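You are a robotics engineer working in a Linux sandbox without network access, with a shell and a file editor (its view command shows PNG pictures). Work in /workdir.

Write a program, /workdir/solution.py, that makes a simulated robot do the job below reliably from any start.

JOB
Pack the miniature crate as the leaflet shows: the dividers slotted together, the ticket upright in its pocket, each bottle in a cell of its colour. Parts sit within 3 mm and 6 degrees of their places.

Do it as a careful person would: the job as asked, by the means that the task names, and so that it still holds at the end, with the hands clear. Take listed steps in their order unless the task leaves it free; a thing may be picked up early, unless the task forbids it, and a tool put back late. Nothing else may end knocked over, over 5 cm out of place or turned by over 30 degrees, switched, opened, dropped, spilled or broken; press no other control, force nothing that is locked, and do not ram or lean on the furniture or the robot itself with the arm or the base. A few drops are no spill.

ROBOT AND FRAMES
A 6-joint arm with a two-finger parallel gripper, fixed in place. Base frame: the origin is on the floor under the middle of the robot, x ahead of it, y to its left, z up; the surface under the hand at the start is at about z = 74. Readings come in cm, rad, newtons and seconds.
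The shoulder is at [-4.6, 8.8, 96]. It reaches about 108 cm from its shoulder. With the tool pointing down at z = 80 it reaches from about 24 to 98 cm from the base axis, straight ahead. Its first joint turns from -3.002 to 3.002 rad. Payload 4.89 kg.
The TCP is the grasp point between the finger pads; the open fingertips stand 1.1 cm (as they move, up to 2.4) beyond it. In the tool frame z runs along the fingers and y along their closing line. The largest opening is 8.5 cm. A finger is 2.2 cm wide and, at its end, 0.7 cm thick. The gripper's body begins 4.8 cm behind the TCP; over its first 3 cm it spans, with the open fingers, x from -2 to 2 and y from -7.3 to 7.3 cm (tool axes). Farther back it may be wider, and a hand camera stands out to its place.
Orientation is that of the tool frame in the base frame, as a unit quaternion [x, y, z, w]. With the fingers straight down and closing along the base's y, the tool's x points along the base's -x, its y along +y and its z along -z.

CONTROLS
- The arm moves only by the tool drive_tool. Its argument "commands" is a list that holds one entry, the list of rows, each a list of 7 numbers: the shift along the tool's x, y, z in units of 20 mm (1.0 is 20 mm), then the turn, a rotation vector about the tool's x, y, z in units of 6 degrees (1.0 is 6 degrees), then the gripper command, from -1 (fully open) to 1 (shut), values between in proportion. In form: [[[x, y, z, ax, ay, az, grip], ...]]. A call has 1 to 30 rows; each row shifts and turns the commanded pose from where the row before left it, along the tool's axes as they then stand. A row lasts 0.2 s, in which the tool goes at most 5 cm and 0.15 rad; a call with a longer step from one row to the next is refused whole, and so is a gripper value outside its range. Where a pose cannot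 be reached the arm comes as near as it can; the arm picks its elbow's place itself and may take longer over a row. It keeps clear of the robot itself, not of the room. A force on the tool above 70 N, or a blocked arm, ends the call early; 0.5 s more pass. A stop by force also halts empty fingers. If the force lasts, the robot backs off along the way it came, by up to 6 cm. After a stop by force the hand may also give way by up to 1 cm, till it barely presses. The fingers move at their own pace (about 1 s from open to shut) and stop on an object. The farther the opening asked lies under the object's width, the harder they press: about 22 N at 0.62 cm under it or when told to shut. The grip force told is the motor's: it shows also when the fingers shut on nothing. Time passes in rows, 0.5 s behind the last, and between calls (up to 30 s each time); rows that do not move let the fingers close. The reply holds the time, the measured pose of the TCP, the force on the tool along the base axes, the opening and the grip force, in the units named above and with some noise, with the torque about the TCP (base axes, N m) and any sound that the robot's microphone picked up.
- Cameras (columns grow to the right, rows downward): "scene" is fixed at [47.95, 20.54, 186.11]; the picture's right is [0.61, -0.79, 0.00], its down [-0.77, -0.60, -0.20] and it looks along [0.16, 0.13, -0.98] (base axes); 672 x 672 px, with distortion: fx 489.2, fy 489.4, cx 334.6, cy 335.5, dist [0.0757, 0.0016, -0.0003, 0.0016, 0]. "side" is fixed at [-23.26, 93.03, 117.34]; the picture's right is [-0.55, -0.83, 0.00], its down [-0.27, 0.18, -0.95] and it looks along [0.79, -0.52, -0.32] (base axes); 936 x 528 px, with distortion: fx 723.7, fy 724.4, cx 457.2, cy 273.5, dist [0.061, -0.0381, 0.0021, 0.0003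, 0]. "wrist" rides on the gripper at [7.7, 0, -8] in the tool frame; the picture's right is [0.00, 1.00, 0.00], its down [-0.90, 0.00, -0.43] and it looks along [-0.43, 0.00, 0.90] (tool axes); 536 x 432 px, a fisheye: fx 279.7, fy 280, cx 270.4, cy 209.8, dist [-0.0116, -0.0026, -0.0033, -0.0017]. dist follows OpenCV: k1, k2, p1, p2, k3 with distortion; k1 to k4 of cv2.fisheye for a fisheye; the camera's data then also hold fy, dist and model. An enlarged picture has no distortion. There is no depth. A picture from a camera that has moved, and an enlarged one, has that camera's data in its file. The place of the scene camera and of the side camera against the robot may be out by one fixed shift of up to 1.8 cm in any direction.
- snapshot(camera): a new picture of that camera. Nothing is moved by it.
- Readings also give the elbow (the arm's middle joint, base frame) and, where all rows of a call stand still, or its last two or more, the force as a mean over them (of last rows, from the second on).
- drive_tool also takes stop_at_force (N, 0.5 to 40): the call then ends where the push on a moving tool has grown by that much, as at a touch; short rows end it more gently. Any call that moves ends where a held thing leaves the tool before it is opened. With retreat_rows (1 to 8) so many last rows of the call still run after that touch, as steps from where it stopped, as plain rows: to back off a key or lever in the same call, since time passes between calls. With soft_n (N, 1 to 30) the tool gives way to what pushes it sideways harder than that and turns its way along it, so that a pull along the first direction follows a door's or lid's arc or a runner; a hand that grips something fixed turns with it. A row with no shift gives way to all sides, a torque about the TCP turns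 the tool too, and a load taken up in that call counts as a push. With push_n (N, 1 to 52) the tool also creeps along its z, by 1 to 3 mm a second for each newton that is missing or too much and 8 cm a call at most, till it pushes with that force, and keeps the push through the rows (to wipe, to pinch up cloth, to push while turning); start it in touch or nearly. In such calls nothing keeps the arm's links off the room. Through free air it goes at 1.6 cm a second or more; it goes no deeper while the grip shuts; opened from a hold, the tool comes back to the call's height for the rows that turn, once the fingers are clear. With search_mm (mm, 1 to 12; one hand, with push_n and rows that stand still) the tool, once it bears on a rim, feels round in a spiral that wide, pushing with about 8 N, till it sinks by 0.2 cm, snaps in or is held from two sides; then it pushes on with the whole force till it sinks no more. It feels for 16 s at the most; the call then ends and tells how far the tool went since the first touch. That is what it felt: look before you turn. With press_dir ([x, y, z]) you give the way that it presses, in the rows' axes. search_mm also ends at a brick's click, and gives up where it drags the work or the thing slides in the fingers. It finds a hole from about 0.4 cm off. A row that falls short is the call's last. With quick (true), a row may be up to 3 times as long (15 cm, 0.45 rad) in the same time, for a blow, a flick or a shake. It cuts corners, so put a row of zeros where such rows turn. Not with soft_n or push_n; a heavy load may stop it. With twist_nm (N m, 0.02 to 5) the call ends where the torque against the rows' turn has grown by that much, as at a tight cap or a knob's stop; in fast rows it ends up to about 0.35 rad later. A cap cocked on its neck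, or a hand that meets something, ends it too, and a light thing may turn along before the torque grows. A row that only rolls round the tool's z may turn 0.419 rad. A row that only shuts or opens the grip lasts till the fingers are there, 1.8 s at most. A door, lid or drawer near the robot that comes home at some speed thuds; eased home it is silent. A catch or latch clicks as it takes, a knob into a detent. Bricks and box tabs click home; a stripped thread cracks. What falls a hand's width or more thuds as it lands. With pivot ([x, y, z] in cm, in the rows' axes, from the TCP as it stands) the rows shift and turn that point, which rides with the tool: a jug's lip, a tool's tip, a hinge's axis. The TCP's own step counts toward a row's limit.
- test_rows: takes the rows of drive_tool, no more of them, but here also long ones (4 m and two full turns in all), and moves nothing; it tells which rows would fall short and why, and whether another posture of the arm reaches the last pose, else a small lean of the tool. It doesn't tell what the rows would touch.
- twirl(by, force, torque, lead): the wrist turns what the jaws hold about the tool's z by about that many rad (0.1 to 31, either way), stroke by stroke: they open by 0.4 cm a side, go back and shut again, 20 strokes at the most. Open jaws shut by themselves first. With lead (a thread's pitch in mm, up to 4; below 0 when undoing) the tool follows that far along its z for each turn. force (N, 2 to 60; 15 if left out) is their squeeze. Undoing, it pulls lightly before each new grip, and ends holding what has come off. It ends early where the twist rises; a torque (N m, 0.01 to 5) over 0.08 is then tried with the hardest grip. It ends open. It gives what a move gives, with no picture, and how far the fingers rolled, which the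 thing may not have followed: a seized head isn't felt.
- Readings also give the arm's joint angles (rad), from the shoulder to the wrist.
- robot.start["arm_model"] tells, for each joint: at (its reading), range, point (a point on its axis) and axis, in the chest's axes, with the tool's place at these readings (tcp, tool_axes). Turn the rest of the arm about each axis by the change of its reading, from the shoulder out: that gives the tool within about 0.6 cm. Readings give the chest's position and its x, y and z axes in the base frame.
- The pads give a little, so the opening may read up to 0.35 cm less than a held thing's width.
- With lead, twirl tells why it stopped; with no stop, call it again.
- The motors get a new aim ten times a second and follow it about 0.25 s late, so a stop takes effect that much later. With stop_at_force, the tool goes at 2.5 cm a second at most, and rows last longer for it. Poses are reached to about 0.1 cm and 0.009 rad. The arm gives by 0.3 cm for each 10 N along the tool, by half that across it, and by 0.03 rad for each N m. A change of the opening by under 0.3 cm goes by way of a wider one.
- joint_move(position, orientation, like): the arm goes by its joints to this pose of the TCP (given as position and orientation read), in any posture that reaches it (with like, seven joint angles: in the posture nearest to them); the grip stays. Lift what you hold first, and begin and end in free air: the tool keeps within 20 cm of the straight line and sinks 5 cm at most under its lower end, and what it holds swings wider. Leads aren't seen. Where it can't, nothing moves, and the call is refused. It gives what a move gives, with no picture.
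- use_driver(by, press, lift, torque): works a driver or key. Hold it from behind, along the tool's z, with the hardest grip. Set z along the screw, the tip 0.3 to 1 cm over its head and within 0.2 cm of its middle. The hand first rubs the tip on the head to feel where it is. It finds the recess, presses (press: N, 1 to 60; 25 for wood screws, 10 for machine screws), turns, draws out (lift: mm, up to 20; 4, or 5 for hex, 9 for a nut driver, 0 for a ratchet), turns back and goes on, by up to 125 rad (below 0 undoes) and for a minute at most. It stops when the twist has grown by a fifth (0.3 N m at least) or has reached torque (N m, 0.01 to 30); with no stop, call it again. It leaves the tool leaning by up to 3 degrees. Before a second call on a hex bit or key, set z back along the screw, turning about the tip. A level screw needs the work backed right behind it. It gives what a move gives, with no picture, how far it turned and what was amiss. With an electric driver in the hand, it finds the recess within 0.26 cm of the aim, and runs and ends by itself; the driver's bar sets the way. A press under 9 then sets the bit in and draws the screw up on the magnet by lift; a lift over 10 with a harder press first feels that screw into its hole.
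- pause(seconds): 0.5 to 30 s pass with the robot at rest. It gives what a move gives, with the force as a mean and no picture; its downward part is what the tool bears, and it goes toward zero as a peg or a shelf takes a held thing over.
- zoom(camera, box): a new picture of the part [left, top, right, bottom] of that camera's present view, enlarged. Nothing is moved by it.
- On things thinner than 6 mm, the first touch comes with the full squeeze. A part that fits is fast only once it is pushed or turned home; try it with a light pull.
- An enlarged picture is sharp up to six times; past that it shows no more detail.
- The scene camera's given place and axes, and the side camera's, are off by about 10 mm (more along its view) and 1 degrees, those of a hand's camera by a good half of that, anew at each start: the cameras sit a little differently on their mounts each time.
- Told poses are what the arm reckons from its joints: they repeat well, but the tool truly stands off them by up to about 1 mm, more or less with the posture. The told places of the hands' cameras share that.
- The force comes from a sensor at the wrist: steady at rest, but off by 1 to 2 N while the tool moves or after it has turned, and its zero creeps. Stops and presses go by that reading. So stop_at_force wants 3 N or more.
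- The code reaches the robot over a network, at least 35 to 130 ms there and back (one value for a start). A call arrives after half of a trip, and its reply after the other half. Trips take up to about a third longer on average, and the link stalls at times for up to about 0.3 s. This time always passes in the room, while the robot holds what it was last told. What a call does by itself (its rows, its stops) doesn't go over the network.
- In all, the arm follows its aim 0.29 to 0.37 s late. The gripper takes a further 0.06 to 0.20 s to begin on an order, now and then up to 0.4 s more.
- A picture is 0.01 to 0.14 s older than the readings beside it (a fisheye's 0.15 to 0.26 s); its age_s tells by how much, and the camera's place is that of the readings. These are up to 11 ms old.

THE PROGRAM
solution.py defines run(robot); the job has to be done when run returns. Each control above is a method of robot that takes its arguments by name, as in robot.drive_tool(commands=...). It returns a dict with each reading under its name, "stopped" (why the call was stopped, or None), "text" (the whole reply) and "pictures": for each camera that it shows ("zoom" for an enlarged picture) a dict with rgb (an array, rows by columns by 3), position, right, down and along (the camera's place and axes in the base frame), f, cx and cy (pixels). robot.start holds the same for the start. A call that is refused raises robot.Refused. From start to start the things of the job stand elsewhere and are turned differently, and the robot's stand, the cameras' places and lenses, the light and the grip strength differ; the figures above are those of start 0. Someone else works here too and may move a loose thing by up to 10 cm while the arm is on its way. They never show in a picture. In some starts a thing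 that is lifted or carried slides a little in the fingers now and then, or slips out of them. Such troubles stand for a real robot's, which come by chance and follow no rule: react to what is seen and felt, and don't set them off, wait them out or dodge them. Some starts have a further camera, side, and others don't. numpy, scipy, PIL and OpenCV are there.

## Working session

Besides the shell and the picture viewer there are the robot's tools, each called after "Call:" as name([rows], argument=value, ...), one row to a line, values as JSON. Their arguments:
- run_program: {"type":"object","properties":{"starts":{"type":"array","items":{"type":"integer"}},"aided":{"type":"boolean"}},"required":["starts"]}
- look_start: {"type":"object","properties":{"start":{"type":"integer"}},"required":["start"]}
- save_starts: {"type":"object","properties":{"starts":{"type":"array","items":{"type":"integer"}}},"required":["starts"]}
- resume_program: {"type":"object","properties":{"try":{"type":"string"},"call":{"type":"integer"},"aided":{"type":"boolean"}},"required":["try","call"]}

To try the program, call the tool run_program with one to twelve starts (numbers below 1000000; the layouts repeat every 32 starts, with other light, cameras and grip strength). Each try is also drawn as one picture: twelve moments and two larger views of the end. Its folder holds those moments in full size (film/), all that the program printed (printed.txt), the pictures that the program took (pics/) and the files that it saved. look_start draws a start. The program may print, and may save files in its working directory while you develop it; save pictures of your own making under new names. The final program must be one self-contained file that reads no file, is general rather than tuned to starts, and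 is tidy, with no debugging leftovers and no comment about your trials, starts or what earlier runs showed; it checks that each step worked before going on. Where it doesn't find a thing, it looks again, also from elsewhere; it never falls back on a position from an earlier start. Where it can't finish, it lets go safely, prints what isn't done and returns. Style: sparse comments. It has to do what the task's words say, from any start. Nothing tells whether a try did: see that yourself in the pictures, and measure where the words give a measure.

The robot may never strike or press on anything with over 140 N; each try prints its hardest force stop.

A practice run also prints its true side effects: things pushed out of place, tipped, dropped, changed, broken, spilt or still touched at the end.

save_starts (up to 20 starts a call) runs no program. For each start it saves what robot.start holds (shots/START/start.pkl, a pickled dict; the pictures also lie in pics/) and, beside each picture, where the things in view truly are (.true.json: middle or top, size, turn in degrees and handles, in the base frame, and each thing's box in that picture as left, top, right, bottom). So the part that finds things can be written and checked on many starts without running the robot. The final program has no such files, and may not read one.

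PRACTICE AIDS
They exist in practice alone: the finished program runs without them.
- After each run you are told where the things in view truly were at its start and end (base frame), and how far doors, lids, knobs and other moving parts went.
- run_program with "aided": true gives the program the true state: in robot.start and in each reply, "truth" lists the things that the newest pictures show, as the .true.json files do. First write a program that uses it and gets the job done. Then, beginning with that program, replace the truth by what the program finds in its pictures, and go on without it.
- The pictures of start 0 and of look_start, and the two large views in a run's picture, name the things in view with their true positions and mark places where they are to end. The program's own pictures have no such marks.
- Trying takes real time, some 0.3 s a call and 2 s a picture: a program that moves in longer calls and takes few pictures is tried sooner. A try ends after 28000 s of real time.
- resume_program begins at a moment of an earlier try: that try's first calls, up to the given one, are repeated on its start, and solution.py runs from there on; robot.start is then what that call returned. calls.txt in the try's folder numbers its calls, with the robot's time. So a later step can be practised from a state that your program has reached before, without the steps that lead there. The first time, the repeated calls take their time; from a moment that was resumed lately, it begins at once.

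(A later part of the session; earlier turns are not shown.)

```bash
cd /workdir/dev; cat p1_base.py p2_shapes.py
```

```text
"""Packs the miniature crate: dividers, ticket, then twelve bottles, as the leaflet shows.

Lengths are in cm, angles in rad. A tool pose is a position and a rotation matrix in the base frame.
"""
import contextlib
import copy
import itertools

import cv2
import numpy as np
from scipy.spatial.distance import cdist
from scipy.spatial.transform import Rotation

TABLE = 74.0
UP = np.array([0.0, 0.0, 1.0])
TOOL_DOWN = np.diag([-1.0, 1.0, -1.0])
FULL_OPEN = 8.5
HAND_HEIGHT, CARRY_HEIGHT = TABLE + 11.3, TABLE + 12.8
HAND_CAMERA = np.array([7.7, 0.0, -8.0])
BODY_RADIUS, WRIST_RADIUS = 44.0, 38.0


class Trouble(Exception):
    """A step that cannot be finished."""


class Mishap(Exception):
    """An attempt that went wrong and is worth making again."""


class Blocked(Mishap):
    """A place that the hand cannot get to."""


class Slipped(Mishap):
    """The held thing has left the fingers."""


def rot(vector):
    return cv2.Rodrigues(np.asarray(vector, float))[0]


def turn_of(matrix):
    return Rotation.from_matrix(matrix).as_rotvec()


def wrap(angle, period=2 * np.pi):
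    return (angle + period / 2) % period - period / 2


def unit(v):
    v = np.asarray(v, float)
    return v / (np.linalg.norm(v, axis=-1, keepdims=True) + 1e-12)


def heading(angle):
    return np.array([np.cos(angle), np.sin(angle), 0.0])


def bearing(v):
    return float(np.arctan2(v[1], v[0]))


def at_height(p, z):
    return np.array([p[0], p[1], z], float)


def flat_distance(a, b):
    return float(np.hypot(a[0] - b[0], a[1] - b[1]))


def tool(yaw, lean=0.0):
    """Fingers down, the hand camera looking towards yaw; a positive lean points the fingers that way too."""
    return rot(yaw * UP) @ TOOL_DOWN @ rot([0.0, -lean, 0.0])


class Pose:
    def __init__(self, p, R=None):
        self.p = np.array(p, float)
        self.R = np.eye(3) if R is None else np.array(R, float)

    def __call__(self, points):
        return np.asarray(points, float) @ self.R.T + self.p

    def __mul__(self, other):
        return Pose(self(other.p), self.R @ other.R)

    def inverse(self):
        return Pose(-self.p @ self.R, self.R.T)

    def shifted(self, by):
        return Pose(self.p + by, self.R)

    def at(self, z):
        return Pose(at_height(self.p, z), self.R)

    def nudged(self, x):
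        return self * Pose(x[:3], rot(x[3:6]))

    @property
    def yaw(self):
        return bearing(self.R[:, 0])


def standing(x, y, z, yaw):
    return Pose([x, y, z], rot(yaw * UP))


class Kinematics:
    """Closed-form joint angles of the arm, elbow up, to tell what is in reach."""

    def __init__(self, start):
        model = start["arm_model"]
        point, axis = np.array(model["point"]), np.array(model["axis"])
        chest = np.array(start["chest position"])
        self.foot = chest + point[0]
        normal = unit(axis[1])
        planar = lambda v: np.linalg.norm(v - (v @ normal) * normal)
        self.upper, self.fore = planar(point[3] - point[1]), planar(point[4] - point[3])
        wrist = point[5] + axis[5] * ((point[6] - point[5]) @ axis[5])
        self.side = (wrist - point[0]) @ normal
        self.knuckle = planar(wrist - point[4])
        self.hand = np.linalg.norm(np.array(model["tcp"]) - wrist)
        self.roll_limit = min(abs(np.array(model["range"][6])))

    def wrist(self, pose):
        """The first joint, the wrist's centre as seen from that joint, and the axes of the two joints before it."""
        wrist = pose.p - self.hand * pose.R[:, 2] - self.foot
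        swing = bearing(wrist) - np.arcsin(min(1.0, self.side / max(np.hypot(*wrist[:2]), 1e-6)))
        normal = heading(swing + np.pi / 2)
        return swing, wrist, normal, unit(np.cross(normal, pose.R[:, 2]))

    def wrist_clearance(self, pose, obstacles):
        _, wrist, normal, link = self.wrist(pose)
        corner = wrist + self.knuckle * link
        balls = self.foot + np.r_[np.linspace(wrist - 2 * link, corner, 4),
                                  np.linspace(corner + 2 * normal, corner - 15 * normal, 5)]
        return min(cdist(balls, obstacles).min(initial=np.inf), balls[:, 2].min() - TABLE) - 5.0

    def solve(self, pose):
        """Returns the first joint, the wrist roll and the reach to spare."""
        swing, wrist, normal, link = self.wrist(pose)
        inner = wrist + self.knuckle * link - self.side * normal
        roll = np.arctan2(-link @ pose.R[:, 1], link @ pose.R[:, 0])
        span = np.linalg.norm(inner)
        return swing, roll, min(self.upper + self.fore - span, span - 22.0)

    def reaches(self, *poses, spare=1.0):
        for pose in poses:
            _, roll, left = self.solve(pose)
            if left < spare or abs(roll) > self.roll_limit - 0.08 or np.hypot(*self.wrist(pose)[1][:2]) < WRIST_RADIUS:
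                return False
        return True

    def eased(self, pose):
        """The pose itself, or tilted outwards about the TCP just enough to come within reach."""
        axis = np.cross(unit(at_height(pose.p - self.foot, 0)), UP)
        for angle in np.arange(0, 0.9, 0.04):
            tilted = Pose(pose.p, rot(angle * axis) @ pose.R)
            if self.solve(tilted)[2] >= 1.2:
                return tilted
        return pose

    def split(self, pose):
        """An orientation as a tilt and a yaw, the yaw unwrapped as the wrist has to turn."""
        axis = np.cross(-UP, pose.R[:, 2])
        tilt = unit(axis) * np.arctan2(np.linalg.norm(axis), -pose.R[2, 2])
        yaw = bearing(-(rot(-tilt) @ pose.R)[:, 0])
        swing, roll, _ = self.solve(pose)
        return np.r_[tilt[:2], swing - roll + wrap(yaw - swing + roll)]


class Arm:
    """Absolute moves on top of drive_tool's relative rows."""

    def __init__(self, robot):
        self.robot = robot
        self.kin = Kinematics(robot.start)
        self.opening = FULL_OPEN
        self.least_width = None
        self.note(robot.start)
        self.aim = self.pose

    def note(self, reply):
        #D
        self.reply = reply
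        #E
        self.pose = Pose(reply["position"], Rotation.from_quat(reply["orientation"]).as_matrix())
        self.width = reply["width"]
        self.wrench = np.r_[reply.get("mean force", reply["wrist_force"]), np.array(reply["wrist_torque"]) * 100]
        return reply["stopped"]

    def drive(self, rows, **options):
        grip = float(np.clip(1 - 2 * self.opening / FULL_OPEN, -1, 1))
        try:
            return self.note(self.robot.drive_tool(commands=[[[*map(float, row), grip] for row in rows]], **options))
        except self.robot.Refused as refusal:
            return f"the move was refused ({refusal})"

    def path(self, goals, step, last=None):
        """Poses along straight legs through the goals, easing in and out of each leg."""
        poses, last = [], last or self.aim
        for goal in goals:
            a, b = self.kin.split(last), self.kin.split(goal)
            length = max(np.linalg.norm(goal.p - last.p) / step, np.linalg.norm(b - a) / 0.135)
            ramp = [0.3, 0.7] if length > 2 and step > 0.6 else []
            body = length - 2 * sum(ramp)
            count = int(max(1, np.ceil(body)))
            shares = np.array(ramp + [body / count + 1e-9] * count + ramp[::-1])
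            for s in np.cumsum(shares) / shares.sum():
                c = a + s * (b - a)
                poses.append(Pose(last.p + s * (goal.p - last.p), rot([c[0], c[1], 0.0]) @ tool(c[2])))
            last = goal
        return poses

    def move(self, *goals, step=4.0, rest=0, touch=None, push=None, free=True):
        """Returns whether a touch of that many newtons ended the move; push is a force to keep up on the way."""
        poses = self.path(goals, step)
        poses += poses[-1:] * rest
        for part in np.array_split(np.arange(len(poses)), int(np.ceil(len(poses) / 30))):
            rows, begin = [], self.aim
            for i in part:
                delta = self.aim.inverse() * poses[i]
                rows.append(np.r_[delta.p / 2, turn_of(delta.R) / np.radians(6)].round(6))
                self.aim = poses[i]
            stopped = self.drive(rows, **({"stop_at_force": touch} if touch else {"push_n": push} if push else {}))
            miss = self.aim.inverse() * self.pose
            dbg('move', np.round(self.aim.p, 2), 'miss', np.round(self.pose.p - self.aim.p, 2), np.round(turn_of(miss.R), 3), 'F', self.wrench.round(1), 'w', self.width, self.reply['finger_force'], 't', self.reply['clock'], (stopped or '')[:70], touch or '', extra(self.reply))
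            touched = bool(stopped) and "row's line" in stopped
            astray = np.linalg.norm(miss.p) > 1.5 or np.linalg.norm(turn_of(miss.R)) > 0.08
            if touched:
                way = unit(self.aim.p - begin.p)
                self.aim = self.aim.shifted(way * (way @ (self.pose.p - self.aim.p)))
            elif stopped or astray or push:
                self.aim = self.pose
            if self.least_width and (self.width < self.least_width or "left the tool" in (stopped or "")):
                self.least_width = None
                raise Slipped("it slipped out of the fingers")
            if touched:
                return True
            if stopped or astray:
                raise Mishap(stopped or "the arm fell short")
        if free and not touch:
            self.trust_reading()
        return False

    def trust_reading(self):
        """In free air the reading tells where the commanded pose has drifted to."""
        miss = self.aim.inverse() * self.pose
        self.aim = self.aim.nudged(np.r_[0.7 * miss.p, 0.5 * turn_of(miss.R)])

    def fingers(self, opening):
        self.opening, self.least_width = opening, None
        self.drive([np.zeros(6)])
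        dbg('fingers', opening, '->', self.width, self.reply['finger_force'], 'F', self.wrench.round(1), 't', self.reply['clock'], self.reply['stopped'] or '', extra(self.reply))
        return self.width


class View:
    """A picture with its camera."""

    def __init__(self, picture):
        self.rgb = picture["rgb"]
        axes = np.array([picture["right"], picture["down"], picture["along"]], float).T
        self.told = Pose(picture["position"], Rotation.from_matrix(axes).as_matrix())
        self.pose = self.told
        self.f = np.array([picture["f"], picture.get("fy", picture["f"])], float)
        self.c = np.array([picture["cx"], picture["cy"]], float)
        self.dist = np.array(picture.get("dist", np.zeros(5)), float)
        self.fisheye = picture.get("model") == "fisheye"

    def corrected(self, error):
        view = copy.copy(self)
        view.pose = self.told.nudged(error)
        return view

    def project(self, points):
        q = (np.asarray(points, float) - self.pose.p) @ self.pose.R
        k = self.dist
        if self.fisheye:
            r = np.hypot(q[..., 0], q[..., 1]) + 1e-9
            t = np.arctan2(r, q[..., 2])
            t2 = t * t
            xy = q[..., :2] * (t * (1 + t2 * (k[0] + t2 * (k[1] + t2 * (k[2] + t2 * k[3])))) / r)[..., None]
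        else:
            xy = q[..., :2] / np.maximum(q[..., 2:], 1e-3)
            if k.any():
                x, y = xy[..., 0], xy[..., 1]
                r2 = np.minimum(x * x + y * y, 1.5)
                gain = 1 + r2 * (k[0] + r2 * (k[1] + r2 * k[4]))
                xy = np.stack([x * gain + 2 * k[2] * x * y + k[3] * (r2 + 2 * x * x),
                               y * gain + k[2] * (r2 + 2 * y * y) + 2 * k[3] * x * y], -1)
        return xy * self.f + self.c

    def rays(self, pixels):
        pixels = np.asarray(pixels, float).reshape(-1, 1, 2)
        K = np.array([[self.f[0], 0, self.c[0]], [0, self.f[1], self.c[1]], [0, 0, 1]])
        if self.fisheye:
            xy = cv2.fisheye.undistortPoints(pixels, K, self.dist[:4])
        else:
            xy = cv2.undistortPoints(pixels, K, self.dist)
        return unit(np.c_[xy.reshape(-1, 2), np.ones(len(pixels))] @ self.pose.R.T)

    def on_plane(self, pixels, z):
        rays = self.rays(pixels)
        return self.pose.p + rays * ((z - self.pose.p[2]) / rays[:, 2])[:, None]

    def sees(self, points, border=2):
        pixels = self.project(points)
        size = np.array(self.rgb.shape[1::-1])
        inside = ((pixels >= border) & (pixels <= size - 1 - border)).all(-1)
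        if self.fisheye:
            inside &= np.linalg.norm(pixels - self.c, axis=-1) < 0.52 * size[0]
        return inside & ((np.asarray(points, float) - self.pose.p) @ self.pose.R[:, 2] > 0.5)


def sample(image, pixels):
    """Bilinear values of a float image at any array of pixels; NaN outside it."""
    flat = np.asarray(pixels, np.float32).reshape(-1, 2)
    grid = np.resize(flat, (len(flat) // 1024 + 1, 1024, 2))
    values = cv2.remap(image, grid, None, cv2.INTER_LINEAR, borderValue=(np.nan,) * 4)
    return values.reshape(-1, *image.shape[2:])[:len(flat)].reshape(np.shape(pixels)[:-1] + image.shape[2:])

#D
LOG = []
def dbg(*a):
    if not LOG: LOG.append(open('log.txt', 'w'))
    print(*a, file=LOG[0], flush=True)

def extra(reply):
    known = ('clock', 'position', 'orientation', 'wrist_', 'width', 'finger_force', 'joint', 'elbow', 'chest', 'mean force', 'stopped')
    out = ' | '.join(l for l in reply['text'].split('\n') if not l.startswith(known))
    things = reply.get('truth')
    things = things.get('things') if isinstance(things, dict) else things
    if things and reply['finger_force'] > 5:
        t = min(things, key=lambda t: np.linalg.norm(np.array(t['centre']) - reply['position']))
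        R = Rotation.from_quat(reply['orientation']).as_matrix()
        out += ' HELD %s %s tilt %s z %s' % (t['name'], np.round((np.array(t['centre']) - reply['position']) @ R, 2), t['tilt'], t['foot_top_z'])
    return out
#E


# Shapes. Convex pieces are given by their corners, obstacles by points on their skin.

def box(x, y, z):
    return np.array(list(itertools.product(x, y, z)), float)


def lathe(profile, sides=32):
    angle = np.arange(sides) * 2 * np.pi / sides
    return np.concatenate([np.c_[r * np.cos(angle), r * np.sin(angle), np.full(sides, z)] for z, r in profile])


def span(low, high, spacing=0.6):
    return np.linspace(low, high, int(np.ceil((high - low) / spacing)) + 1)


def fence(x, y, heights):
    return np.r_[box(span(-x, x), (-y, y), heights), box((-x, x), span(-y, y), heights)]


class Plate:
    """A divider or the ticket. Its origin is the middle of its top edge, with x along that edge.
    Its marks (slots or barcode) and the blank points beside them tell the top from the foot."""

    def __init__(self, name, length, height, thickness, tint, chamfer, marks, blank, depths):
        self.name, self.length, self.height, self.thickness, self.tint = name, length, height, thickness, tint
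        a, b = length / 2, thickness / 2
        self.corners = np.r_[box((-a, a), (-b, b), (0, 2 * chamfer - height)),
                             box((chamfer - a, a - chamfer), (-b, b), (-height,))]
        self.skin = box(span(-a, a), (-b, b), span(-height, 0, 0.75))
        self.narrow = min(length, height)
        self.middle, self.foot = np.array([0, 0, -height / 2]), np.array([0, 0, -height])
        edges = [(0, height / 2), (np.pi, height / 2)] + ([(np.pi / 2, a), (-np.pi / 2, a)] if length < height else [])
        self.edges = [Pose(self.middle, rot([0, turn, 0])) * Pose([0, 0, out]) for turn, out in edges]
        self.marks, self.blank = (box(np.r_[x, -np.array(x)], (0,), -span(*depths, 0.2)) for x in (marks, blank))

    def upper(self, depth):
        """The piece of it that lies within this depth of the top edge."""
        return [(np.maximum(self.corners, [-np.inf, -np.inf, -depth]), self.tint)]


LONG = Plate("long divider", 16.8, 6.0, 0.3, "wood", 0.3, (0, 4.1), (0.7, 3.4, 4.8), (0.7, 2.5))
SHORT = Plate("short divider", 12.7, 6.0, 0.3, "wood", 0.3, (2.05,), (1.35, 2.75), (3.5, 5.3))
TICKET = Plate("ticket", 5.6, 6.6, 0.2, "ticket", 0.0, (0.3, 0.9, 1.5), (2.5,), (4.2, 5.2))
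HALF_TURN = standing(0, 0, 0, np.pi)

# The crate's origin is on the table under its middle; its pocket is on the -y side.
CRATE_HALF = np.array([8.74, 6.69])
RIM, FLOOR, PITCH, WALL = 5.35, 0.4, 4.1, 0.7
GRID_TOP = FLOOR + LONG.height
CRATE = box((-CRATE_HALF[0], CRATE_HALF[0]), (-CRATE_HALF[1], CRATE_HALF[1]), (0, RIM))
POCKET_Y, POCKET_FLOOR, POCKET_TOP = -6.86, 1.4, 3.45
POCKET_LIP = box(span(-2.8, 2.8), (-7.15,), (POCKET_TOP,))
BRACKETS = box((-10.8, -9.8, 9.8, 10.8), (-6.6, -5.4, -4.2, 4.2, 5.4, 6.6), (0.7,))
CRATE_SKIN = np.r_[fence(*CRATE_HALF, (1.5, 3, 3.8, 4.6, RIM)), fence(*CRATE_HALF - WALL, (3.5, RIM)),
                   POCKET_LIP, BRACKETS]
CELLS = [np.array([(column - 1.5) * PITCH, (1 - row) * PITCH, FLOOR]) for row in range(3) for column in range(4)]

# The rack's slots run along its x; the first holds the ticket.
RACK_HALF, RACK_FLOOR, RACK_TOP = (5.0, 11.6), 0.6, 2.2
RACK = box(*[(-half, half) for half in RACK_HALF], (0, RACK_TOP))
RACK_SKIN = np.r_[box(*[span(-half, half) for half in RACK_HALF], (RACK_TOP,)), fence(*RACK_HALF, (0.8, 1.5))]

# A bottle's origin is the middle of its foot.
BOTTLE_R, BOTTLE_H, CAP_R, CAP_FOOT = 1.75, 9.8, 0.97, 7.65
BODY = lathe([(0, 1.55), (0.25, BOTTLE_R), (6.0, BOTTLE_R), (7.3, 0.85)])
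CAP = lathe([(CAP_FOOT, CAP_R), (BOTTLE_H, CAP_R)])
BOTTLE_SKIN = lathe([(z, BOTTLE_R) for z in span(0, 6, 1)] + [(6.7, 1.3)]
                    + [(z, CAP_R) for z in span(7.4, BOTTLE_H)], 16)
BOTTLE_HULL = lathe([(0, 2.0), (6.5, 2.0), (BOTTLE_H + 0.2, 1.2)], 12)
COLOURS = ("red", "blue", "white")

# The leaflet's origin is the middle of the discs in its view from above; it leans back towards +y.
LEAFLET_LEAN, DISC_PITCH, DISC_RISE = 0.52, 2.08, 4.8
LEAFLET_SKIN = box(span(-35, 8, 1.2), (0,), span(-DISC_RISE, 26, 1.2)) @ rot([-LEAFLET_LEAN, 0, 0]).T


def fingertip(opening):
    """How far the fingertips stand beyond the TCP."""
    return np.sqrt(32.66 - (opening / 2 - 0.6) ** 2) - 3.315


def hand_boxes(opening):
    """The half of the hand on the tool's +y side, as boxes: lowest and highest corner."""
    pad, tip = opening / 2, fingertip(opening)
    return np.array([[(-1.1, pad, tip - 0.8), (1.1, pad + 0.75, tip)],
                     [(-1.1, pad, tip - 3.9), (1.1, pad + 1.35, tip - 0.8)],
                     [(-1.9, pad, -4.8), (1.9, pad + 3.05, tip - 3.9)],
                     [(-2.0, -1, -9.5), (2.0, 6.4 + opening / 9, -4.8)],
                     [(-4.0, -1, -21), (4.0, 4.2, -7.5)],
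                     [(3.0, -1, -12.5), (10.4, 1.6, -7.0)],
                     [(-6.5, -1, -32), (6.5, 6.5, -21)]])


def hand_pieces(opening):
    return [box(*corners.T) * [1, side, 1] for corners in hand_boxes(opening) for side in (1, -1)]


def clearance(pose, opening, obstacles):
    """The hand's distance from the obstacles and the table, 3 at the most."""
    local = pose.inverse()(obstacles)
    local = local[(abs(local - [2, 0, -14]) < [12, 11, 20]).all(1)]
    local[:, 1] = abs(local[:, 1])
    boxes = hand_boxes(opening)
    gaps = np.maximum(boxes[:, None, 0] - local, local - boxes[:, None, 1]).max(2)
    upward = pose.R[2] * [1, -np.sign(pose.R[2, 1]), 1]
    lowest = pose.p[2] + (boxes * upward).min(1).sum(1).min()
    return min(gaps.min(initial=3.0), lowest - TABLE)
```

```bash
cd /workdir/dev; cat p3_vision.py
```

```text
# Seeing

# Mixes of red, green and blue (each over the table's) that are high on one material and zero on the table.
TINTS = {"dark": (-1, 0, 1), "wood": (1, -1, 0), "ticket": (-1.2, 2.2, -1), "gold": (0, 1, -1),
         "red": (1, -1, 0), "blue": (-0.5, -0.5, 1), "white": (-1, -1, 2)}
LEAST_STEP = {"dark": 0.15, "wood": 0.04, "ticket": 0.12, "gold": 0.1, "red": 0.1, "blue": 0.06, "white": 0.06}


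def table_colour(view, centre, near, far):
    """The commonest bright colour of the table top in a ring round a point."""
    grid = np.mgrid[-far:far:1.0, -far:far:1.0, 0:1].reshape(3, -1).T
    points = at_height(centre, TABLE) + grid[(np.hypot(*grid.T[:2]) >= near) & (np.hypot(*grid.T[:2]) <= far)]
    smooth = cv2.GaussianBlur(view.rgb.astype(np.float32), (0, 0), 1.5)
    colours = sample(smooth, view.project(points[view.sees(points)])) + 1
    if len(colours) < 50:
        return None
    colours = colours[colours[:, 1] >= 0.5 * np.percentile(colours[:, 1], 80)]
    hue = np.log(colours[:, [0, 2]] / colours[:, 1:2])
    trials = hue[::len(hue) // 300 + 1]
    alike = np.linalg.norm(hue[None] - trials[:, None], axis=2) < 0.02
    return np.median(colours[alike[alike.sum(1).argmax()]], axis=0)


def with_glare(gold, level):
    """Adds the tops of caps that mirror a lamp: bright round patches, the less bright of them only beside gold."""
    beside = cv2.dilate(gold, np.ones((7, 7)))
    for least, share in ((0.9, 0.3), (0.95, 0.0)):
        bright = cv2.morphologyEx(np.uint8(level > least), cv2.MORPH_OPEN, np.ones((3, 3)))
        for rim in cv2.findContours(bright, cv2.RETR_EXTERNAL, cv2.CHAIN_APPROX_NONE)[0]:
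            is_round = cv2.contourArea(rim) > 2.05 * cv2.minEnclosingCircle(rim)[1] ** 2
            if is_round and beside[rim[:, 0, 1], rim[:, 0, 0]].mean() >= share:
                cv2.drawContours(gold, [rim], 0, 1, -1)
    return gold


class Picture(View):
    """A view whose colours are measured against the table's."""

    def __init__(self, picture, table, error):
        super().__init__(picture)
        self.pose = self.told.nudged(error)
        self.colour = cv2.GaussianBlur(self.rgb.astype(np.float32), (0, 0), 0.9) / np.float32(table)
        self.cache = {}
        self.hand = []

    def tint(self, name):
        if name not in self.cache:
            mix = self.colour @ np.float32(TINTS[name])
            # The crate is told from its shadow by its hue, and from pale metal by its darkness.
            self.cache[name] = 3.5 * np.clip(mix, -0.05, 0.1) - self.colour.mean(2) if name == "dark" else mix
        return self.cache[name]

    def mask(self, name):
        if "masks" not in self.cache:
            r, g, b = np.log(self.colour + 0.025).transpose(2, 0, 1)
            warm, cool, lit = r - g, b - g, self.colour.max(2) > 0.18
            level = self.rgb / max(215.0, np.sort(self.rgb[..., 0], axis=None)[-40])
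            gold = (lit & (cool < -0.45) & (warm < 0.05 - 0.36 * cool) & (warm > -0.12)
                    | (level[..., 0] > 0.97) & (level[..., 1] > 0.88) & (cool < 0.02)
                    | (g > 0.4) & (cool < -0.07) & (warm < 0.07))
            masks = {"dark": (g < -0.45) & (abs(warm + 0.05) < 0.15) & (cool > 0.08) & (cool < 0.42),
                     "red": lit & (warm > 0.55) & (cool > -0.45),
                     "blue": lit & (cool > 0.45) & (warm < 0.1),
                     "white": (g > -0.45) & (cool > 0.045) & (cool < 0.3) & (abs(warm + 0.03) < 0.1),
                     "gold": with_glare(np.uint8(gold), level[..., :2].min(2)),
                     "ticket": lit & (cool < -0.35) & (warm < -0.22 * cool),
                     "wood": lit & (warm > 0.08) & (warm < 0.55) & (cool < -0.03) & (cool > -2.2 * warm),
                     "table": (g > -1.2) & (abs(warm) < 0.06) & (abs(cool) < 0.06)}
            self.cache["masks"] = {key: value.astype(np.float32) for key, value in masks.items()}
        return self.cache["masks"][name]

    def share(self, name, points):
        """How much of the given points shows that material."""
        values = sample(self.mask(name), self.project(points))
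        return np.nan_to_num(values).mean(-1)

    def from_above(self, image, centre, z, half, cell):
        """An image as a map of the plane at height z; the first index is x."""
        steps = np.arange(-half, half + 1e-6, cell)
        grid = np.stack(np.meshgrid(centre[0] + steps, centre[1] + steps, [z], indexing="ij"), -1)[:, :, 0]
        return np.float32(np.nan_to_num(sample(image, self.project(grid))) * self.sees(grid)), grid


def hull_order(view, points):
    rays = unit(points - view.pose.p)
    axis = unit(rays.mean(0))
    across = unit(np.cross(axis, view.pose.R[:, 0]))
    flat = np.c_[rays @ across, rays @ np.cross(axis, across)] / np.maximum(rays @ axis, 0.05)[:, None]
    return cv2.convexHull(np.float32(flat * 1000), returnPoints=False)[:, 0]


def outline(view, corners, spacing):
    """Points on a convex piece's silhouette, and the outward directions there."""
    ring = corners[hull_order(view, corners)]
    points, outward = [], []
    for a, b in zip(ring, np.roll(ring, -1, axis=0)):
        normal = unit(np.cross(b - a, a - view.pose.p))
        normal *= np.sign(normal @ (a - corners.mean(0)))
        count = int(np.linalg.norm(b - a) / spacing) + (3 if len(corners) < 20 else 1)
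        points.append(a + np.outer((np.arange(count) + 1) / (count + 1), b - a))
        outward.append(np.tile(normal, (count, 1)))
    return np.concatenate(points), np.concatenate(outward)


def covered(view, points, corners, margin=0.0):
    """Which points lie, for this camera, within a convex piece's silhouette."""
    ring = corners[hull_order(view, corners)] - view.pose.p
    normals = unit(np.cross(ring, np.roll(ring, -1, axis=0)))
    normals *= np.sign(normals @ ring.mean(0))[:, None]
    return ((points - view.pose.p) @ normals.T > -margin * np.linalg.norm(points - view.pose.p, axis=-1)[..., None]
            / np.linalg.norm(ring.mean(0))).all(-1)


def in_view(view, pieces):
    return [piece for piece in pieces if view.sees(piece, -100).any()]


def hidden(view, points, cover=()):
    """Which points the hand or the given pieces hide."""
    pieces = view.hand + in_view(view, cover)
    return np.any([np.zeros(len(points), bool)] + [covered(view, points, piece, 0.12) for piece in pieces], 0)


def in_sight(cover=()):
    """Makes a fit leave out what the hand or the given pieces hide."""
    return lambda view, pose, points, tint: ~hidden(view, points, cover)


def edge_planes(view, points, outward, tint, reach):
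    """Seeks the material's edge across each outline point. Returns which were found, and for those
    the normals (camera axes) of the planes through the camera and the edge."""
    steps = np.linspace(-1, 1, 2 * int(np.clip(reach / 0.012, 12, 60)) + 1) * (reach + 0.06)
    line = points[:, None] + steps[None, :, None] * outward[:, None]
    profile = sample(view.tint(tint), view.project(line))
    profile[~view.sees(line)] = np.nan
    gap = max(1, int(round(0.05 / (steps[1] - steps[0]))))
    drop = np.nan_to_num(profile[:, :-2 * gap] - profile[:, 2 * gap:])
    if tint != "dark":
        drop *= profile[:, 2 * gap:] < 0.75 * profile[:, :-2 * gap]
    best = np.clip((drop * np.exp(-0.3 * (steps[gap:-gap] / reach) ** 2)).argmax(1), 1, drop.shape[1] - 2)
    before, peak, after = (drop[np.arange(len(drop)), best + k] for k in (-1, 0, 1))
    shift = np.clip(0.5 * (before - after) / np.minimum(before - 2 * peak + after, -1e-6), -1, 1)
    edge = points + outward * (steps[best + gap] + shift * (steps[1] - steps[0]))[:, None]
    ray = unit(edge - view.pose.p)
    normal = unit(outward - ray * (outward * ray).sum(1)[:, None])
    found = peak > LEAST_STEP[tint] * 0.6
    return found, normal[found] @ view.pose.R


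def settle(residuals, x, sigma, scale):
    """Robust Gauss-Newton; sigma is the prior spread of x about zero, and zero holds a value fixed."""
    free = np.flatnonzero(sigma)
    x = x.copy()
    for _ in range(6):
        r = residuals(x)
        J = np.stack([(residuals(x + 1e-4 * np.eye(len(x))[i]) - r) / 1e-4 for i in free], 1)
        weight = 1 / (1 + (r / scale) ** 2) ** 2 / 0.05 ** 2
        prior = 1 / sigma[free] ** 2
        x[free] -= np.linalg.solve(J.T @ (J * weight[:, None]) + np.diag(prior), J.T @ (weight * r) + prior * x[free])
    return x


class Fit:
    """Moves a model until its outline lies on the edges in the views. With camera_sigma, the
    views' common mounting error is found as well."""

    def __init__(self, views, pieces, pose, sigma, reaches, keep=None, camera_sigma=np.zeros(6), error=None):
        x = np.r_[np.zeros(6), np.zeros(6) if error is None else error]
        sigma = np.r_[sigma, camera_sigma].astype(float)
        eye = (lambda view, x: view.pose) if error is None else (lambda view, x: view.told.nudged(x[6:]))
        self.support, self.marks = 0.0, []
        for reach in reaches:
            marks, tried, now = [], 0, pose.nudged(x[:6])
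            for view in views:
                view = copy.copy(view)
                view.pose = eye(view, x)
                for corners, tint in pieces:
                    points, outward = outline(view, now(corners), 0.35)
                    use = view.sees(points, 4) & (keep(view, now, points, tint) if keep else True)
                    if use.any():
                        found, normals = edge_planes(view, points[use], outward[use], tint, reach)
                        marks.append((view, now.inverse()(points[use][found]), normals))
                        tried += use.sum()
            if sum(len(mark[1]) for mark in marks) < 6:
                self.support = 0.0
                break

            def residuals(x):
                model = pose.nudged(x[:6])
                return np.concatenate([((eye(view, x).inverse() * model)(points) * normals).sum(1)
                                       for view, points, normals in marks])

            x = settle(residuals, x, sigma, max(0.06, reach / 2))
            close = abs(residuals(x)) < 0.07
            self.support = close.sum() / tried
            self.marks = np.concatenate([mark[1] for mark in marks])[close]
            #D
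            self.debug = (marks, residuals(x))
            #E
        self.pose, self.shift, self.error = pose.nudged(x[:6]), x[:6], x[6:]


def find_crate(view, centre, half):
    """The dark rectangle of the crate's size with the table all round it, or None."""
    cell = 0.5
    dark, grid = view.from_above(view.mask("dark"), centre, TABLE + RIM - 1, half, cell)
    table, _ = view.from_above(view.mask("table"), centre, TABLE + RIM - 1, half, cell)
    x, y = np.mgrid[-34:35, -34:35] * cell
    best = (0.62, None)
    for yaw in np.arange(0, np.pi, np.pi / 30):
        u, v = x * np.cos(yaw) + y * np.sin(yaw), y * np.cos(yaw) - x * np.sin(yaw)
        beyond = np.maximum(abs(u) - CRATE_HALF[0], abs(v) - CRATE_HALF[1])
        inside, ring = np.float32(beyond < -0.3), np.float32((beyond > 0.8) & (beyond < 3.5))
        blur = lambda image, kernel: cv2.filter2D(image, -1, kernel / kernel.sum(), borderType=0)
        score = blur(dark, inside) ** 2 * (1 - blur(dark, ring)) * np.minimum(1, 0.4 + 1.2 * blur(table, ring))
        i = np.unravel_index(score.argmax(), score.shape)
        if score[i] > best[0]:
            best = (score[i], standing(*grid[i][:2], TABLE, yaw))
    return best[1]


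def crate_edges(view, crate, points, tint):
    """The rim's edges against the table, away from the pocket on either side."""
    x, y, z = crate.inverse()(points).T
    eye = crate.inverse()(view.pose.p)
    at_end = abs(x) > CRATE_HALF[0] - 0.01
    clear = np.where(at_end, CRATE_HALF[0] - eye[0] * np.sign(x), CRATE_HALF[1] - eye[1] * np.sign(y))
    return (z > RIM - 0.01) & (clear > 1.0) & ((abs(x) > 4.2) | (clear > 5.0))


def read_leaflet(view, crate):
    """The colours in the leaflet's view from above, as rows from the back, and the leaflet's pose; or None."""
    _, _, stats, centres = cv2.connectedComponentsWithStats(np.uint8(view.mask("gold")))
    centres = centres[1:][stats[1:, 4] >= 8]
    if not 12 <= len(centres) <= 400:
        return None
    cells = np.array([(c, r) for r in range(3) for c in range(4)], float)
    angle = np.arange(16) * np.pi / 8
    rings = cells[:, None] + 0.345 * np.c_[np.cos(angle), np.sin(angle)]
    best = (0.8, None)
    for corner in centres:
        near = centres[np.argsort(np.linalg.norm(centres - corner, axis=1))[1:6]] - corner
        for right, down in itertools.permutations(near, 2):
            if right[0] * down[1] - right[1] * down[0] < 0.6 * np.linalg.norm(right) * np.linalg.norm(down):
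                continue
            guess = corner + cells @ [right, down]
            gaps = np.linalg.norm(guess[:, None] - centres, axis=2)
            if gaps.min(1).max() > 0.6 * np.linalg.norm(right) or len(set(gaps.argmin(1))) < 12:
                continue
            dots = centres[gaps.argmin(1)]
            H = cv2.findHomography(cells, dots)[0]
            if H is None:
                continue
            warp = lambda p: cv2.perspectiveTransform(p.reshape(-1, 1, 2), H).reshape(p.shape)
            spots = view.on_plane(dots, TABLE + 4)
            upright = flat_distance(spots[:4].mean(0), crate.p) > flat_distance(spots[8:].mean(0), crate.p)
            if not upright or abs(warp(cells) - dots).max() > 0.1 * np.linalg.norm(right):
                continue
            shares = np.nan_to_num([sample(view.mask(colour), warp(rings)).mean(1) for colour in COLOURS])
            if shares.max(0).mean() > best[0] and shares.max(0).min() > 0.55:
                row = view.on_plane(dots[4:8], TABLE + DISC_RISE * np.cos(LEAFLET_LEAN))
                if abs(np.linalg.norm(row[3] - row[0]) / (3 * DISC_PITCH) - 1) < 0.25:
                    pose = standing(*row.mean(0), bearing(row[3] - row[0]))
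                    best = (shares.max(0).mean(), ([COLOURS[i] for i in shares.argmax(0)], pose))
    return best[1]


def colourful_patch(view):
    """The box round the places where red, blue, gold and paper lie close together: the leaflet's drawings."""
    size = int(view.f[0] * 0.16) | 1
    near = [cv2.blur(view.mask(name), (size, size)) > least for name, least in (("red", 0.002), ("white", 0.25))]
    near.append(cv2.blur(view.mask("table"), (size, size)) < 0.3)
    stats = cv2.connectedComponentsWithStats(cv2.dilate(np.uint8(np.all(near, 0)), np.ones((size, size))))[2]
    return [(x, y, x + w, y + h) for x, y, w, h, _ in sorted(stats[1:], key=lambda s: -s[4])[:3]]


def silhouette(view, pieces, shrink=1):
    image = np.zeros((view.rgb.shape[0] // shrink, view.rgb.shape[1] // shrink), np.uint8)
    for corners in pieces:
        pixels = np.clip((view.project(corners) + 0.5) / shrink - 0.5, -4000, 4000)
        cv2.fillConvexPoly(image, cv2.convexHull(np.int32(pixels * 8)), 1, shift=3)
    return image


def find_patch(view, mask, crate, width):
    """The middle of the mask's largest patch of about that width on the table, or None."""
    patches, grid = view.from_above(mask, crate.p, TABLE + 3, 70, 0.5)
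    score = cv2.blur(patches, (2 * width + 1, 2 * width + 1))
    i = np.unravel_index(score.argmax(), score.shape)
    near = (np.linalg.norm(grid - grid[i], axis=-1) < 0.8 * width) & (patches > 0.5)
    return grid[near].mean(0) if score[i] > 0.25 else None


def find_rack(view, centre, parts):
    """The pose at which the rack, with these parts in it, best covers the wood in the picture, or None."""
    size = (view.rgb.shape[1] // 3, view.rgb.shape[0] // 3)
    small = lambda name: cv2.resize(view.mask(name), size, interpolation=cv2.INTER_AREA)
    gain = np.maximum(small("wood"), small("ticket")) - small("table")
    yellow = small("ticket")
    pieces = [part.slot(part.plate.corners) for part in parts] + [RACK]
    tickets = [part.slot(TICKET.corners) for part in parts if part.plate is TICKET]

    def score(x):
        rack = standing(x[0], x[1], TABLE, x[2])
        whole, ticket = (silhouette(view, map(rack, group), 3) for group in (pieces, tickets))
        return (gain * whole).sum() + 2 * (yellow * ticket).sum(), whole.sum()

    def climb(x, steps):
        top = score(x)[0]
        for step in steps:
            moves = np.r_[np.eye(3), -np.eye(3)] * [step, step, step / 10]
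            for _ in range(12):
                value, there = max(((score(x + move)[0], x + move) for move in moves), key=lambda t: t[0])
                if value <= top:
                    break
                top, x = value, there
        return top, x

    tops = sorted((climb(np.r_[centre[:2], yaw], (2.0, 1.0)) for yaw in np.arange(12) * np.pi / 6), key=lambda t: -t[0])
    top, x = max((climb(x, (1.0, 0.5, 0.25, 0.12, 0.06)) for _, x in tops[:3]), key=lambda t: t[0])
    #D
    dbg('rack score', top / max(1, score(x)[1]), np.round(x, 2), np.degrees(x[2]))
    #E
    return standing(x[0], x[1], TABLE, x[2]) if top > 0.7 * max(1, score(x)[1]) else None


def stray_map(view, tint, known):
    """Above zero where a material shows outside the known things, below zero where it cannot be."""
    material = np.maximum(view.mask(tint), view.mask("gold")) if tint == "ticket" else view.mask(tint)
    material = cv2.morphologyEx(material, cv2.MORPH_CLOSE, np.ones((7, 7)))
    clear = 1 - cv2.dilate(silhouette(view, in_view(view, known) + view.hand), np.ones((5, 5)))
    return clear * (material - (1 - material) * (0.3 + 0.7 * view.mask("table")))


def search_pose(views, pieces, centre, low, high, thin=False):
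    """Random search for the pose, as a shift from the centre and Euler angles within the bounds, at which the
    pieces (points, their material and what is known of it) best cover what the pictures leave unexplained."""
    blur = lambda view: 0.35 * view.f[0] / np.linalg.norm(centre - view.pose.p)
    maps = [[cv2.GaussianBlur(stray_map(view, tint, known), (0, 0), blur(view)) for view in views]
            for _, tint, known in pieces]

    def score(x):
        R, total = Rotation.from_euler("ZYX", x[:, 3:]).as_matrix(), 0
        for (cells, _, _), gains in zip(pieces, maps):
            points = x[:, None, :3] + cells @ R.transpose(0, 2, 1)
            total += 3 * np.minimum(0, points[..., 2].min(1) - TABLE)
            for view, gain in zip(views, gains):
                ray = x[:, :3] - view.pose.p
                facing = abs((unit(ray) * R[:, :, 1]).sum(1)) + 0.08 if thin else 1
                area = facing * (25 / np.linalg.norm(ray, axis=1)) ** 2
                total += area * np.nan_to_num(sample(gain, view.project(points))).mean(1)
        return total

    random = np.random.default_rng(0)
    x = random.uniform(low, high, (12000, 6))
    x[:, :3] += at_height(centre, TABLE)
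    for count, step in zip(np.geomspace(120, 6, 30).astype(int), np.geomspace(1.2, 0.04, 30)):
        x = x[np.argsort(-score(x))[:count]]
        trials = x + step * random.normal(size=(40, count, 6)) * [1, 1, 0.7, 0.15, 0.08, 0.25]
        trials[0] = x
        x = trials[score(trials.reshape(-1, 6)).reshape(40, count).argmax(0), np.arange(count)]
    best = x[score(x).argmax()]
    dbg('search', (score(x).max() / len(views)).round(2), best.round(2).tolist())
    return Pose(best[:3], Rotation.from_euler("ZYX", best[3:]).as_matrix())


def find_plate(views, plate, centre, known):
    """The pose of a plate that lies or leans near the centre, or None."""
    along, across = (span(0.5, side - 0.5, 1.1) - side / 2 for side in (plate.length, plate.height))
    rough = search_pose(views, [(box(along, (0,), across), plate.tint, known)], centre,
                        (-10, -10, 0.2, 0, -0.15, 0), (10, 10, 7, np.pi, 0.15, np.pi), thin=True)
    fits = [Fit(views, [(plate.corners - plate.middle, plate.tint)], Pose(rough.p, rough.R @ edge.R),
                (1, 1, 1, 0.3, 0.1, 0.1), (0.7, 0.5, 0.3, 0.15, 0.1), in_sight(known)) for edge in plate.edges[::2]]
    fit = max(fits, key=lambda fit: fit.support)
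    dbg('supports', [round(fit.support, 2) for fit in fits])
    dbg('find_plate', fit.shift.round(2), round(fit.support, 2), len(fit.marks))
    if fit.support < 0.45 or len(fit.marks) < 25:
        return None
    level = lambda points: np.nan_to_num([sample(view.tint(plate.tint), view.project(points)).mean()
                                          for view in views]).mean()
    ways = [fit.pose * Pose(np.zeros(3), rot([turn, 0, 0])) * Pose(-plate.middle) for turn in (0, np.pi)]
    dbg('ways', ['%.2f %.2f' % (pose.R[2, 2], level(pose(plate.marks)) / level(pose(plate.blank))) for pose in ways])
    pose = min(ways, key=lambda pose: level(pose(plate.marks)) / level(pose(plate.blank)) - 0.4 * (pose.R[2, 2] > 0.85))
    return pose if pose.R[2, 1] > 0 else pose * HALF_TURN


class Part:
    """A plate with its slot in the rack and its seat in the crate."""

    def __init__(self, plate, slot, x, y, yaw=0.0):
        self.plate, self.name, self.skin = plate, plate.name, plate.skin
        self.slot = Pose([0, 4.0 * slot - 10, RACK_FLOOR + plate.height])
        self.seat = standing(x, y, (POCKET_FLOOR if plate is TICKET else FLOOR) + plate.height, yaw)
        self.pose = None
        self.place = "rack"
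        self.refusals = 0


class Bottle:
    skin = BOTTLE_SKIN

    def __init__(self, colour, pose):
        self.colour, self.pose = colour, pose
        self.name = colour + " bottle"
        self.failures = 0

    @property
    def upright(self):
        return self.pose.R[2, 2] > 0.9

    @property
    def middle(self):
        return self.pose([0, 0, BOTTLE_H / 2])

    @property
    def pieces(self):
        return [(CAP, "gold"), (BODY, self.colour)]


def bottle_edges(view, pose, points, tint):
    return ~hidden(view, points, [] if tint == "gold" else [pose(CAP)])


def cap_shows(view, pose):
    return view.share("gold", pose(lathe([(BOTTLE_H, 0.2), (BOTTLE_H, 0.5)], 8))) > 0.6


def lying(cap, yaw):
    """The pose of a bottle on its side, from the middle of its cap and the way that it points."""
    return Pose(cap - heading(yaw) * (CAP_FOOT + BOTTLE_H) / 2, rot(yaw * UP) @ rot([0, np.pi / 2, 0]))


def judge_bottle(view, pose):
    """How well a bottle at this pose explains the picture, and its colour."""
    body = pose(lathe([(z, 1.4) for z in (1.5, 3, 4.5, 5.5, 6.2)], 10))
    cap = pose(lathe([(z, 0.6) for z in (8.2, 8.8, 9.4)], 6))
    body = body[~covered(view, body, pose(CAP), 0.15)]
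    if len(body) < 5 or not view.sees(cap).all():
        return 0.0, COLOURS[0]
    shares = [view.share(colour, body) for colour in COLOURS]
    colour = COLOURS[int(np.argmax(shares))]
    points, outward = outline(view, pose(BODY[::2]), 0.7)
    spill = view.share(colour, points + 0.7 * outward)
    points, outward = outline(view, pose(CAP[::2]), 0.7)
    spill = max(spill, view.share("gold", points + 0.5 * outward))
    return max(shares) * view.share("gold", cap) * (1 - 0.8 * spill), colour


def find_bottles(view, floor, cover):
    """All bottles in a picture that stand or lie at that height, found from their gold caps.
    Gold that is partly hidden, or that belongs to the cover, is never taken for a lying bottle's cap."""
    _, _, stats, centres = cv2.connectedComponentsWithStats(np.uint8(view.mask("gold")))
    bottles = []
    for area, centre in zip(stats[1:, 4], centres[1:]):
        if area < 8 or view.rays(centre)[0, 2] > -0.25:
            continue
        foot = at_height(view.on_plane(centre, floor + (CAP_FOOT + BOTTLE_H) / 2)[0], floor)
        expected = cv2.contourArea(cv2.convexHull(np.float32(view.project(foot + CAP))))
        if not 0.25 < area / max(expected, 1) < 1.7:
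            continue
        trials = [Pose(foot)]
        cap = view.on_plane(centre, floor + BOTTLE_R)
        ring = cap + lathe([(0, 1.8)], 8)
        if (judge_bottle(view, trials[0])[0] < 0.75 and view.sees(ring).all()
                and not hidden(view, ring).any() and not hidden(view, cap, cover).any()):
            trials += [lying(cap[0], yaw) for yaw in np.arange(36) * np.pi / 18]
        (score, colour), pose = max(((judge_bottle(view, pose), pose) for pose in trials), key=lambda t: t[0][0])
        if score > 0.42:
            bottles.append(Bottle(colour, pose))
    return bottles


def find_stray(views, bottle, crate, known):
    """The pose of that bottle if it lies or leans on the crate, or None."""
    middle = BOTTLE_H / 2 * UP
    cap = lathe([(z, 0.7) for z in (8.0, 8.7, 9.4)], 6) - middle
    body = lathe([(z, 1.4) for z in (0.5, 1.8, 3.2, 4.6, 6.0)], 6) - middle
    rough = search_pose(views, [(cap, "gold", known), (body, bottle.colour, [])], crate.p,
                        (-11, -11, GRID_TOP, 0, 0, 0), (11, 11, GRID_TOP + 6, 2 * np.pi, 0, 1.9))
    fit = Fit(views, bottle.pieces, rough * Pose(-middle), (1, 1, 1, 0.2, 0.2, 0), (0.6, 0.4, 0.3, 0.15), bottle_edges)
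    unexplained = np.mean([sample(stray_map(view, "gold", known), view.project(fit.pose(cap + middle))) for view in views])
    likeness = np.mean([judge_bottle(view, fit.pose)[0] for view in views])
    dbg('NOTE stray', (crate.inverse() * fit.pose)(middle).round(1), 'tilt', np.degrees(np.arccos(fit.pose.R[2, 2])).round(), fit.shift.round(2), round(fit.support, 2), round(unexplained, 2), round(likeness, 2))
    return fit.pose if unexplained > 0.25 and likeness > 0.4 and fit.support > 0.3 else None
```

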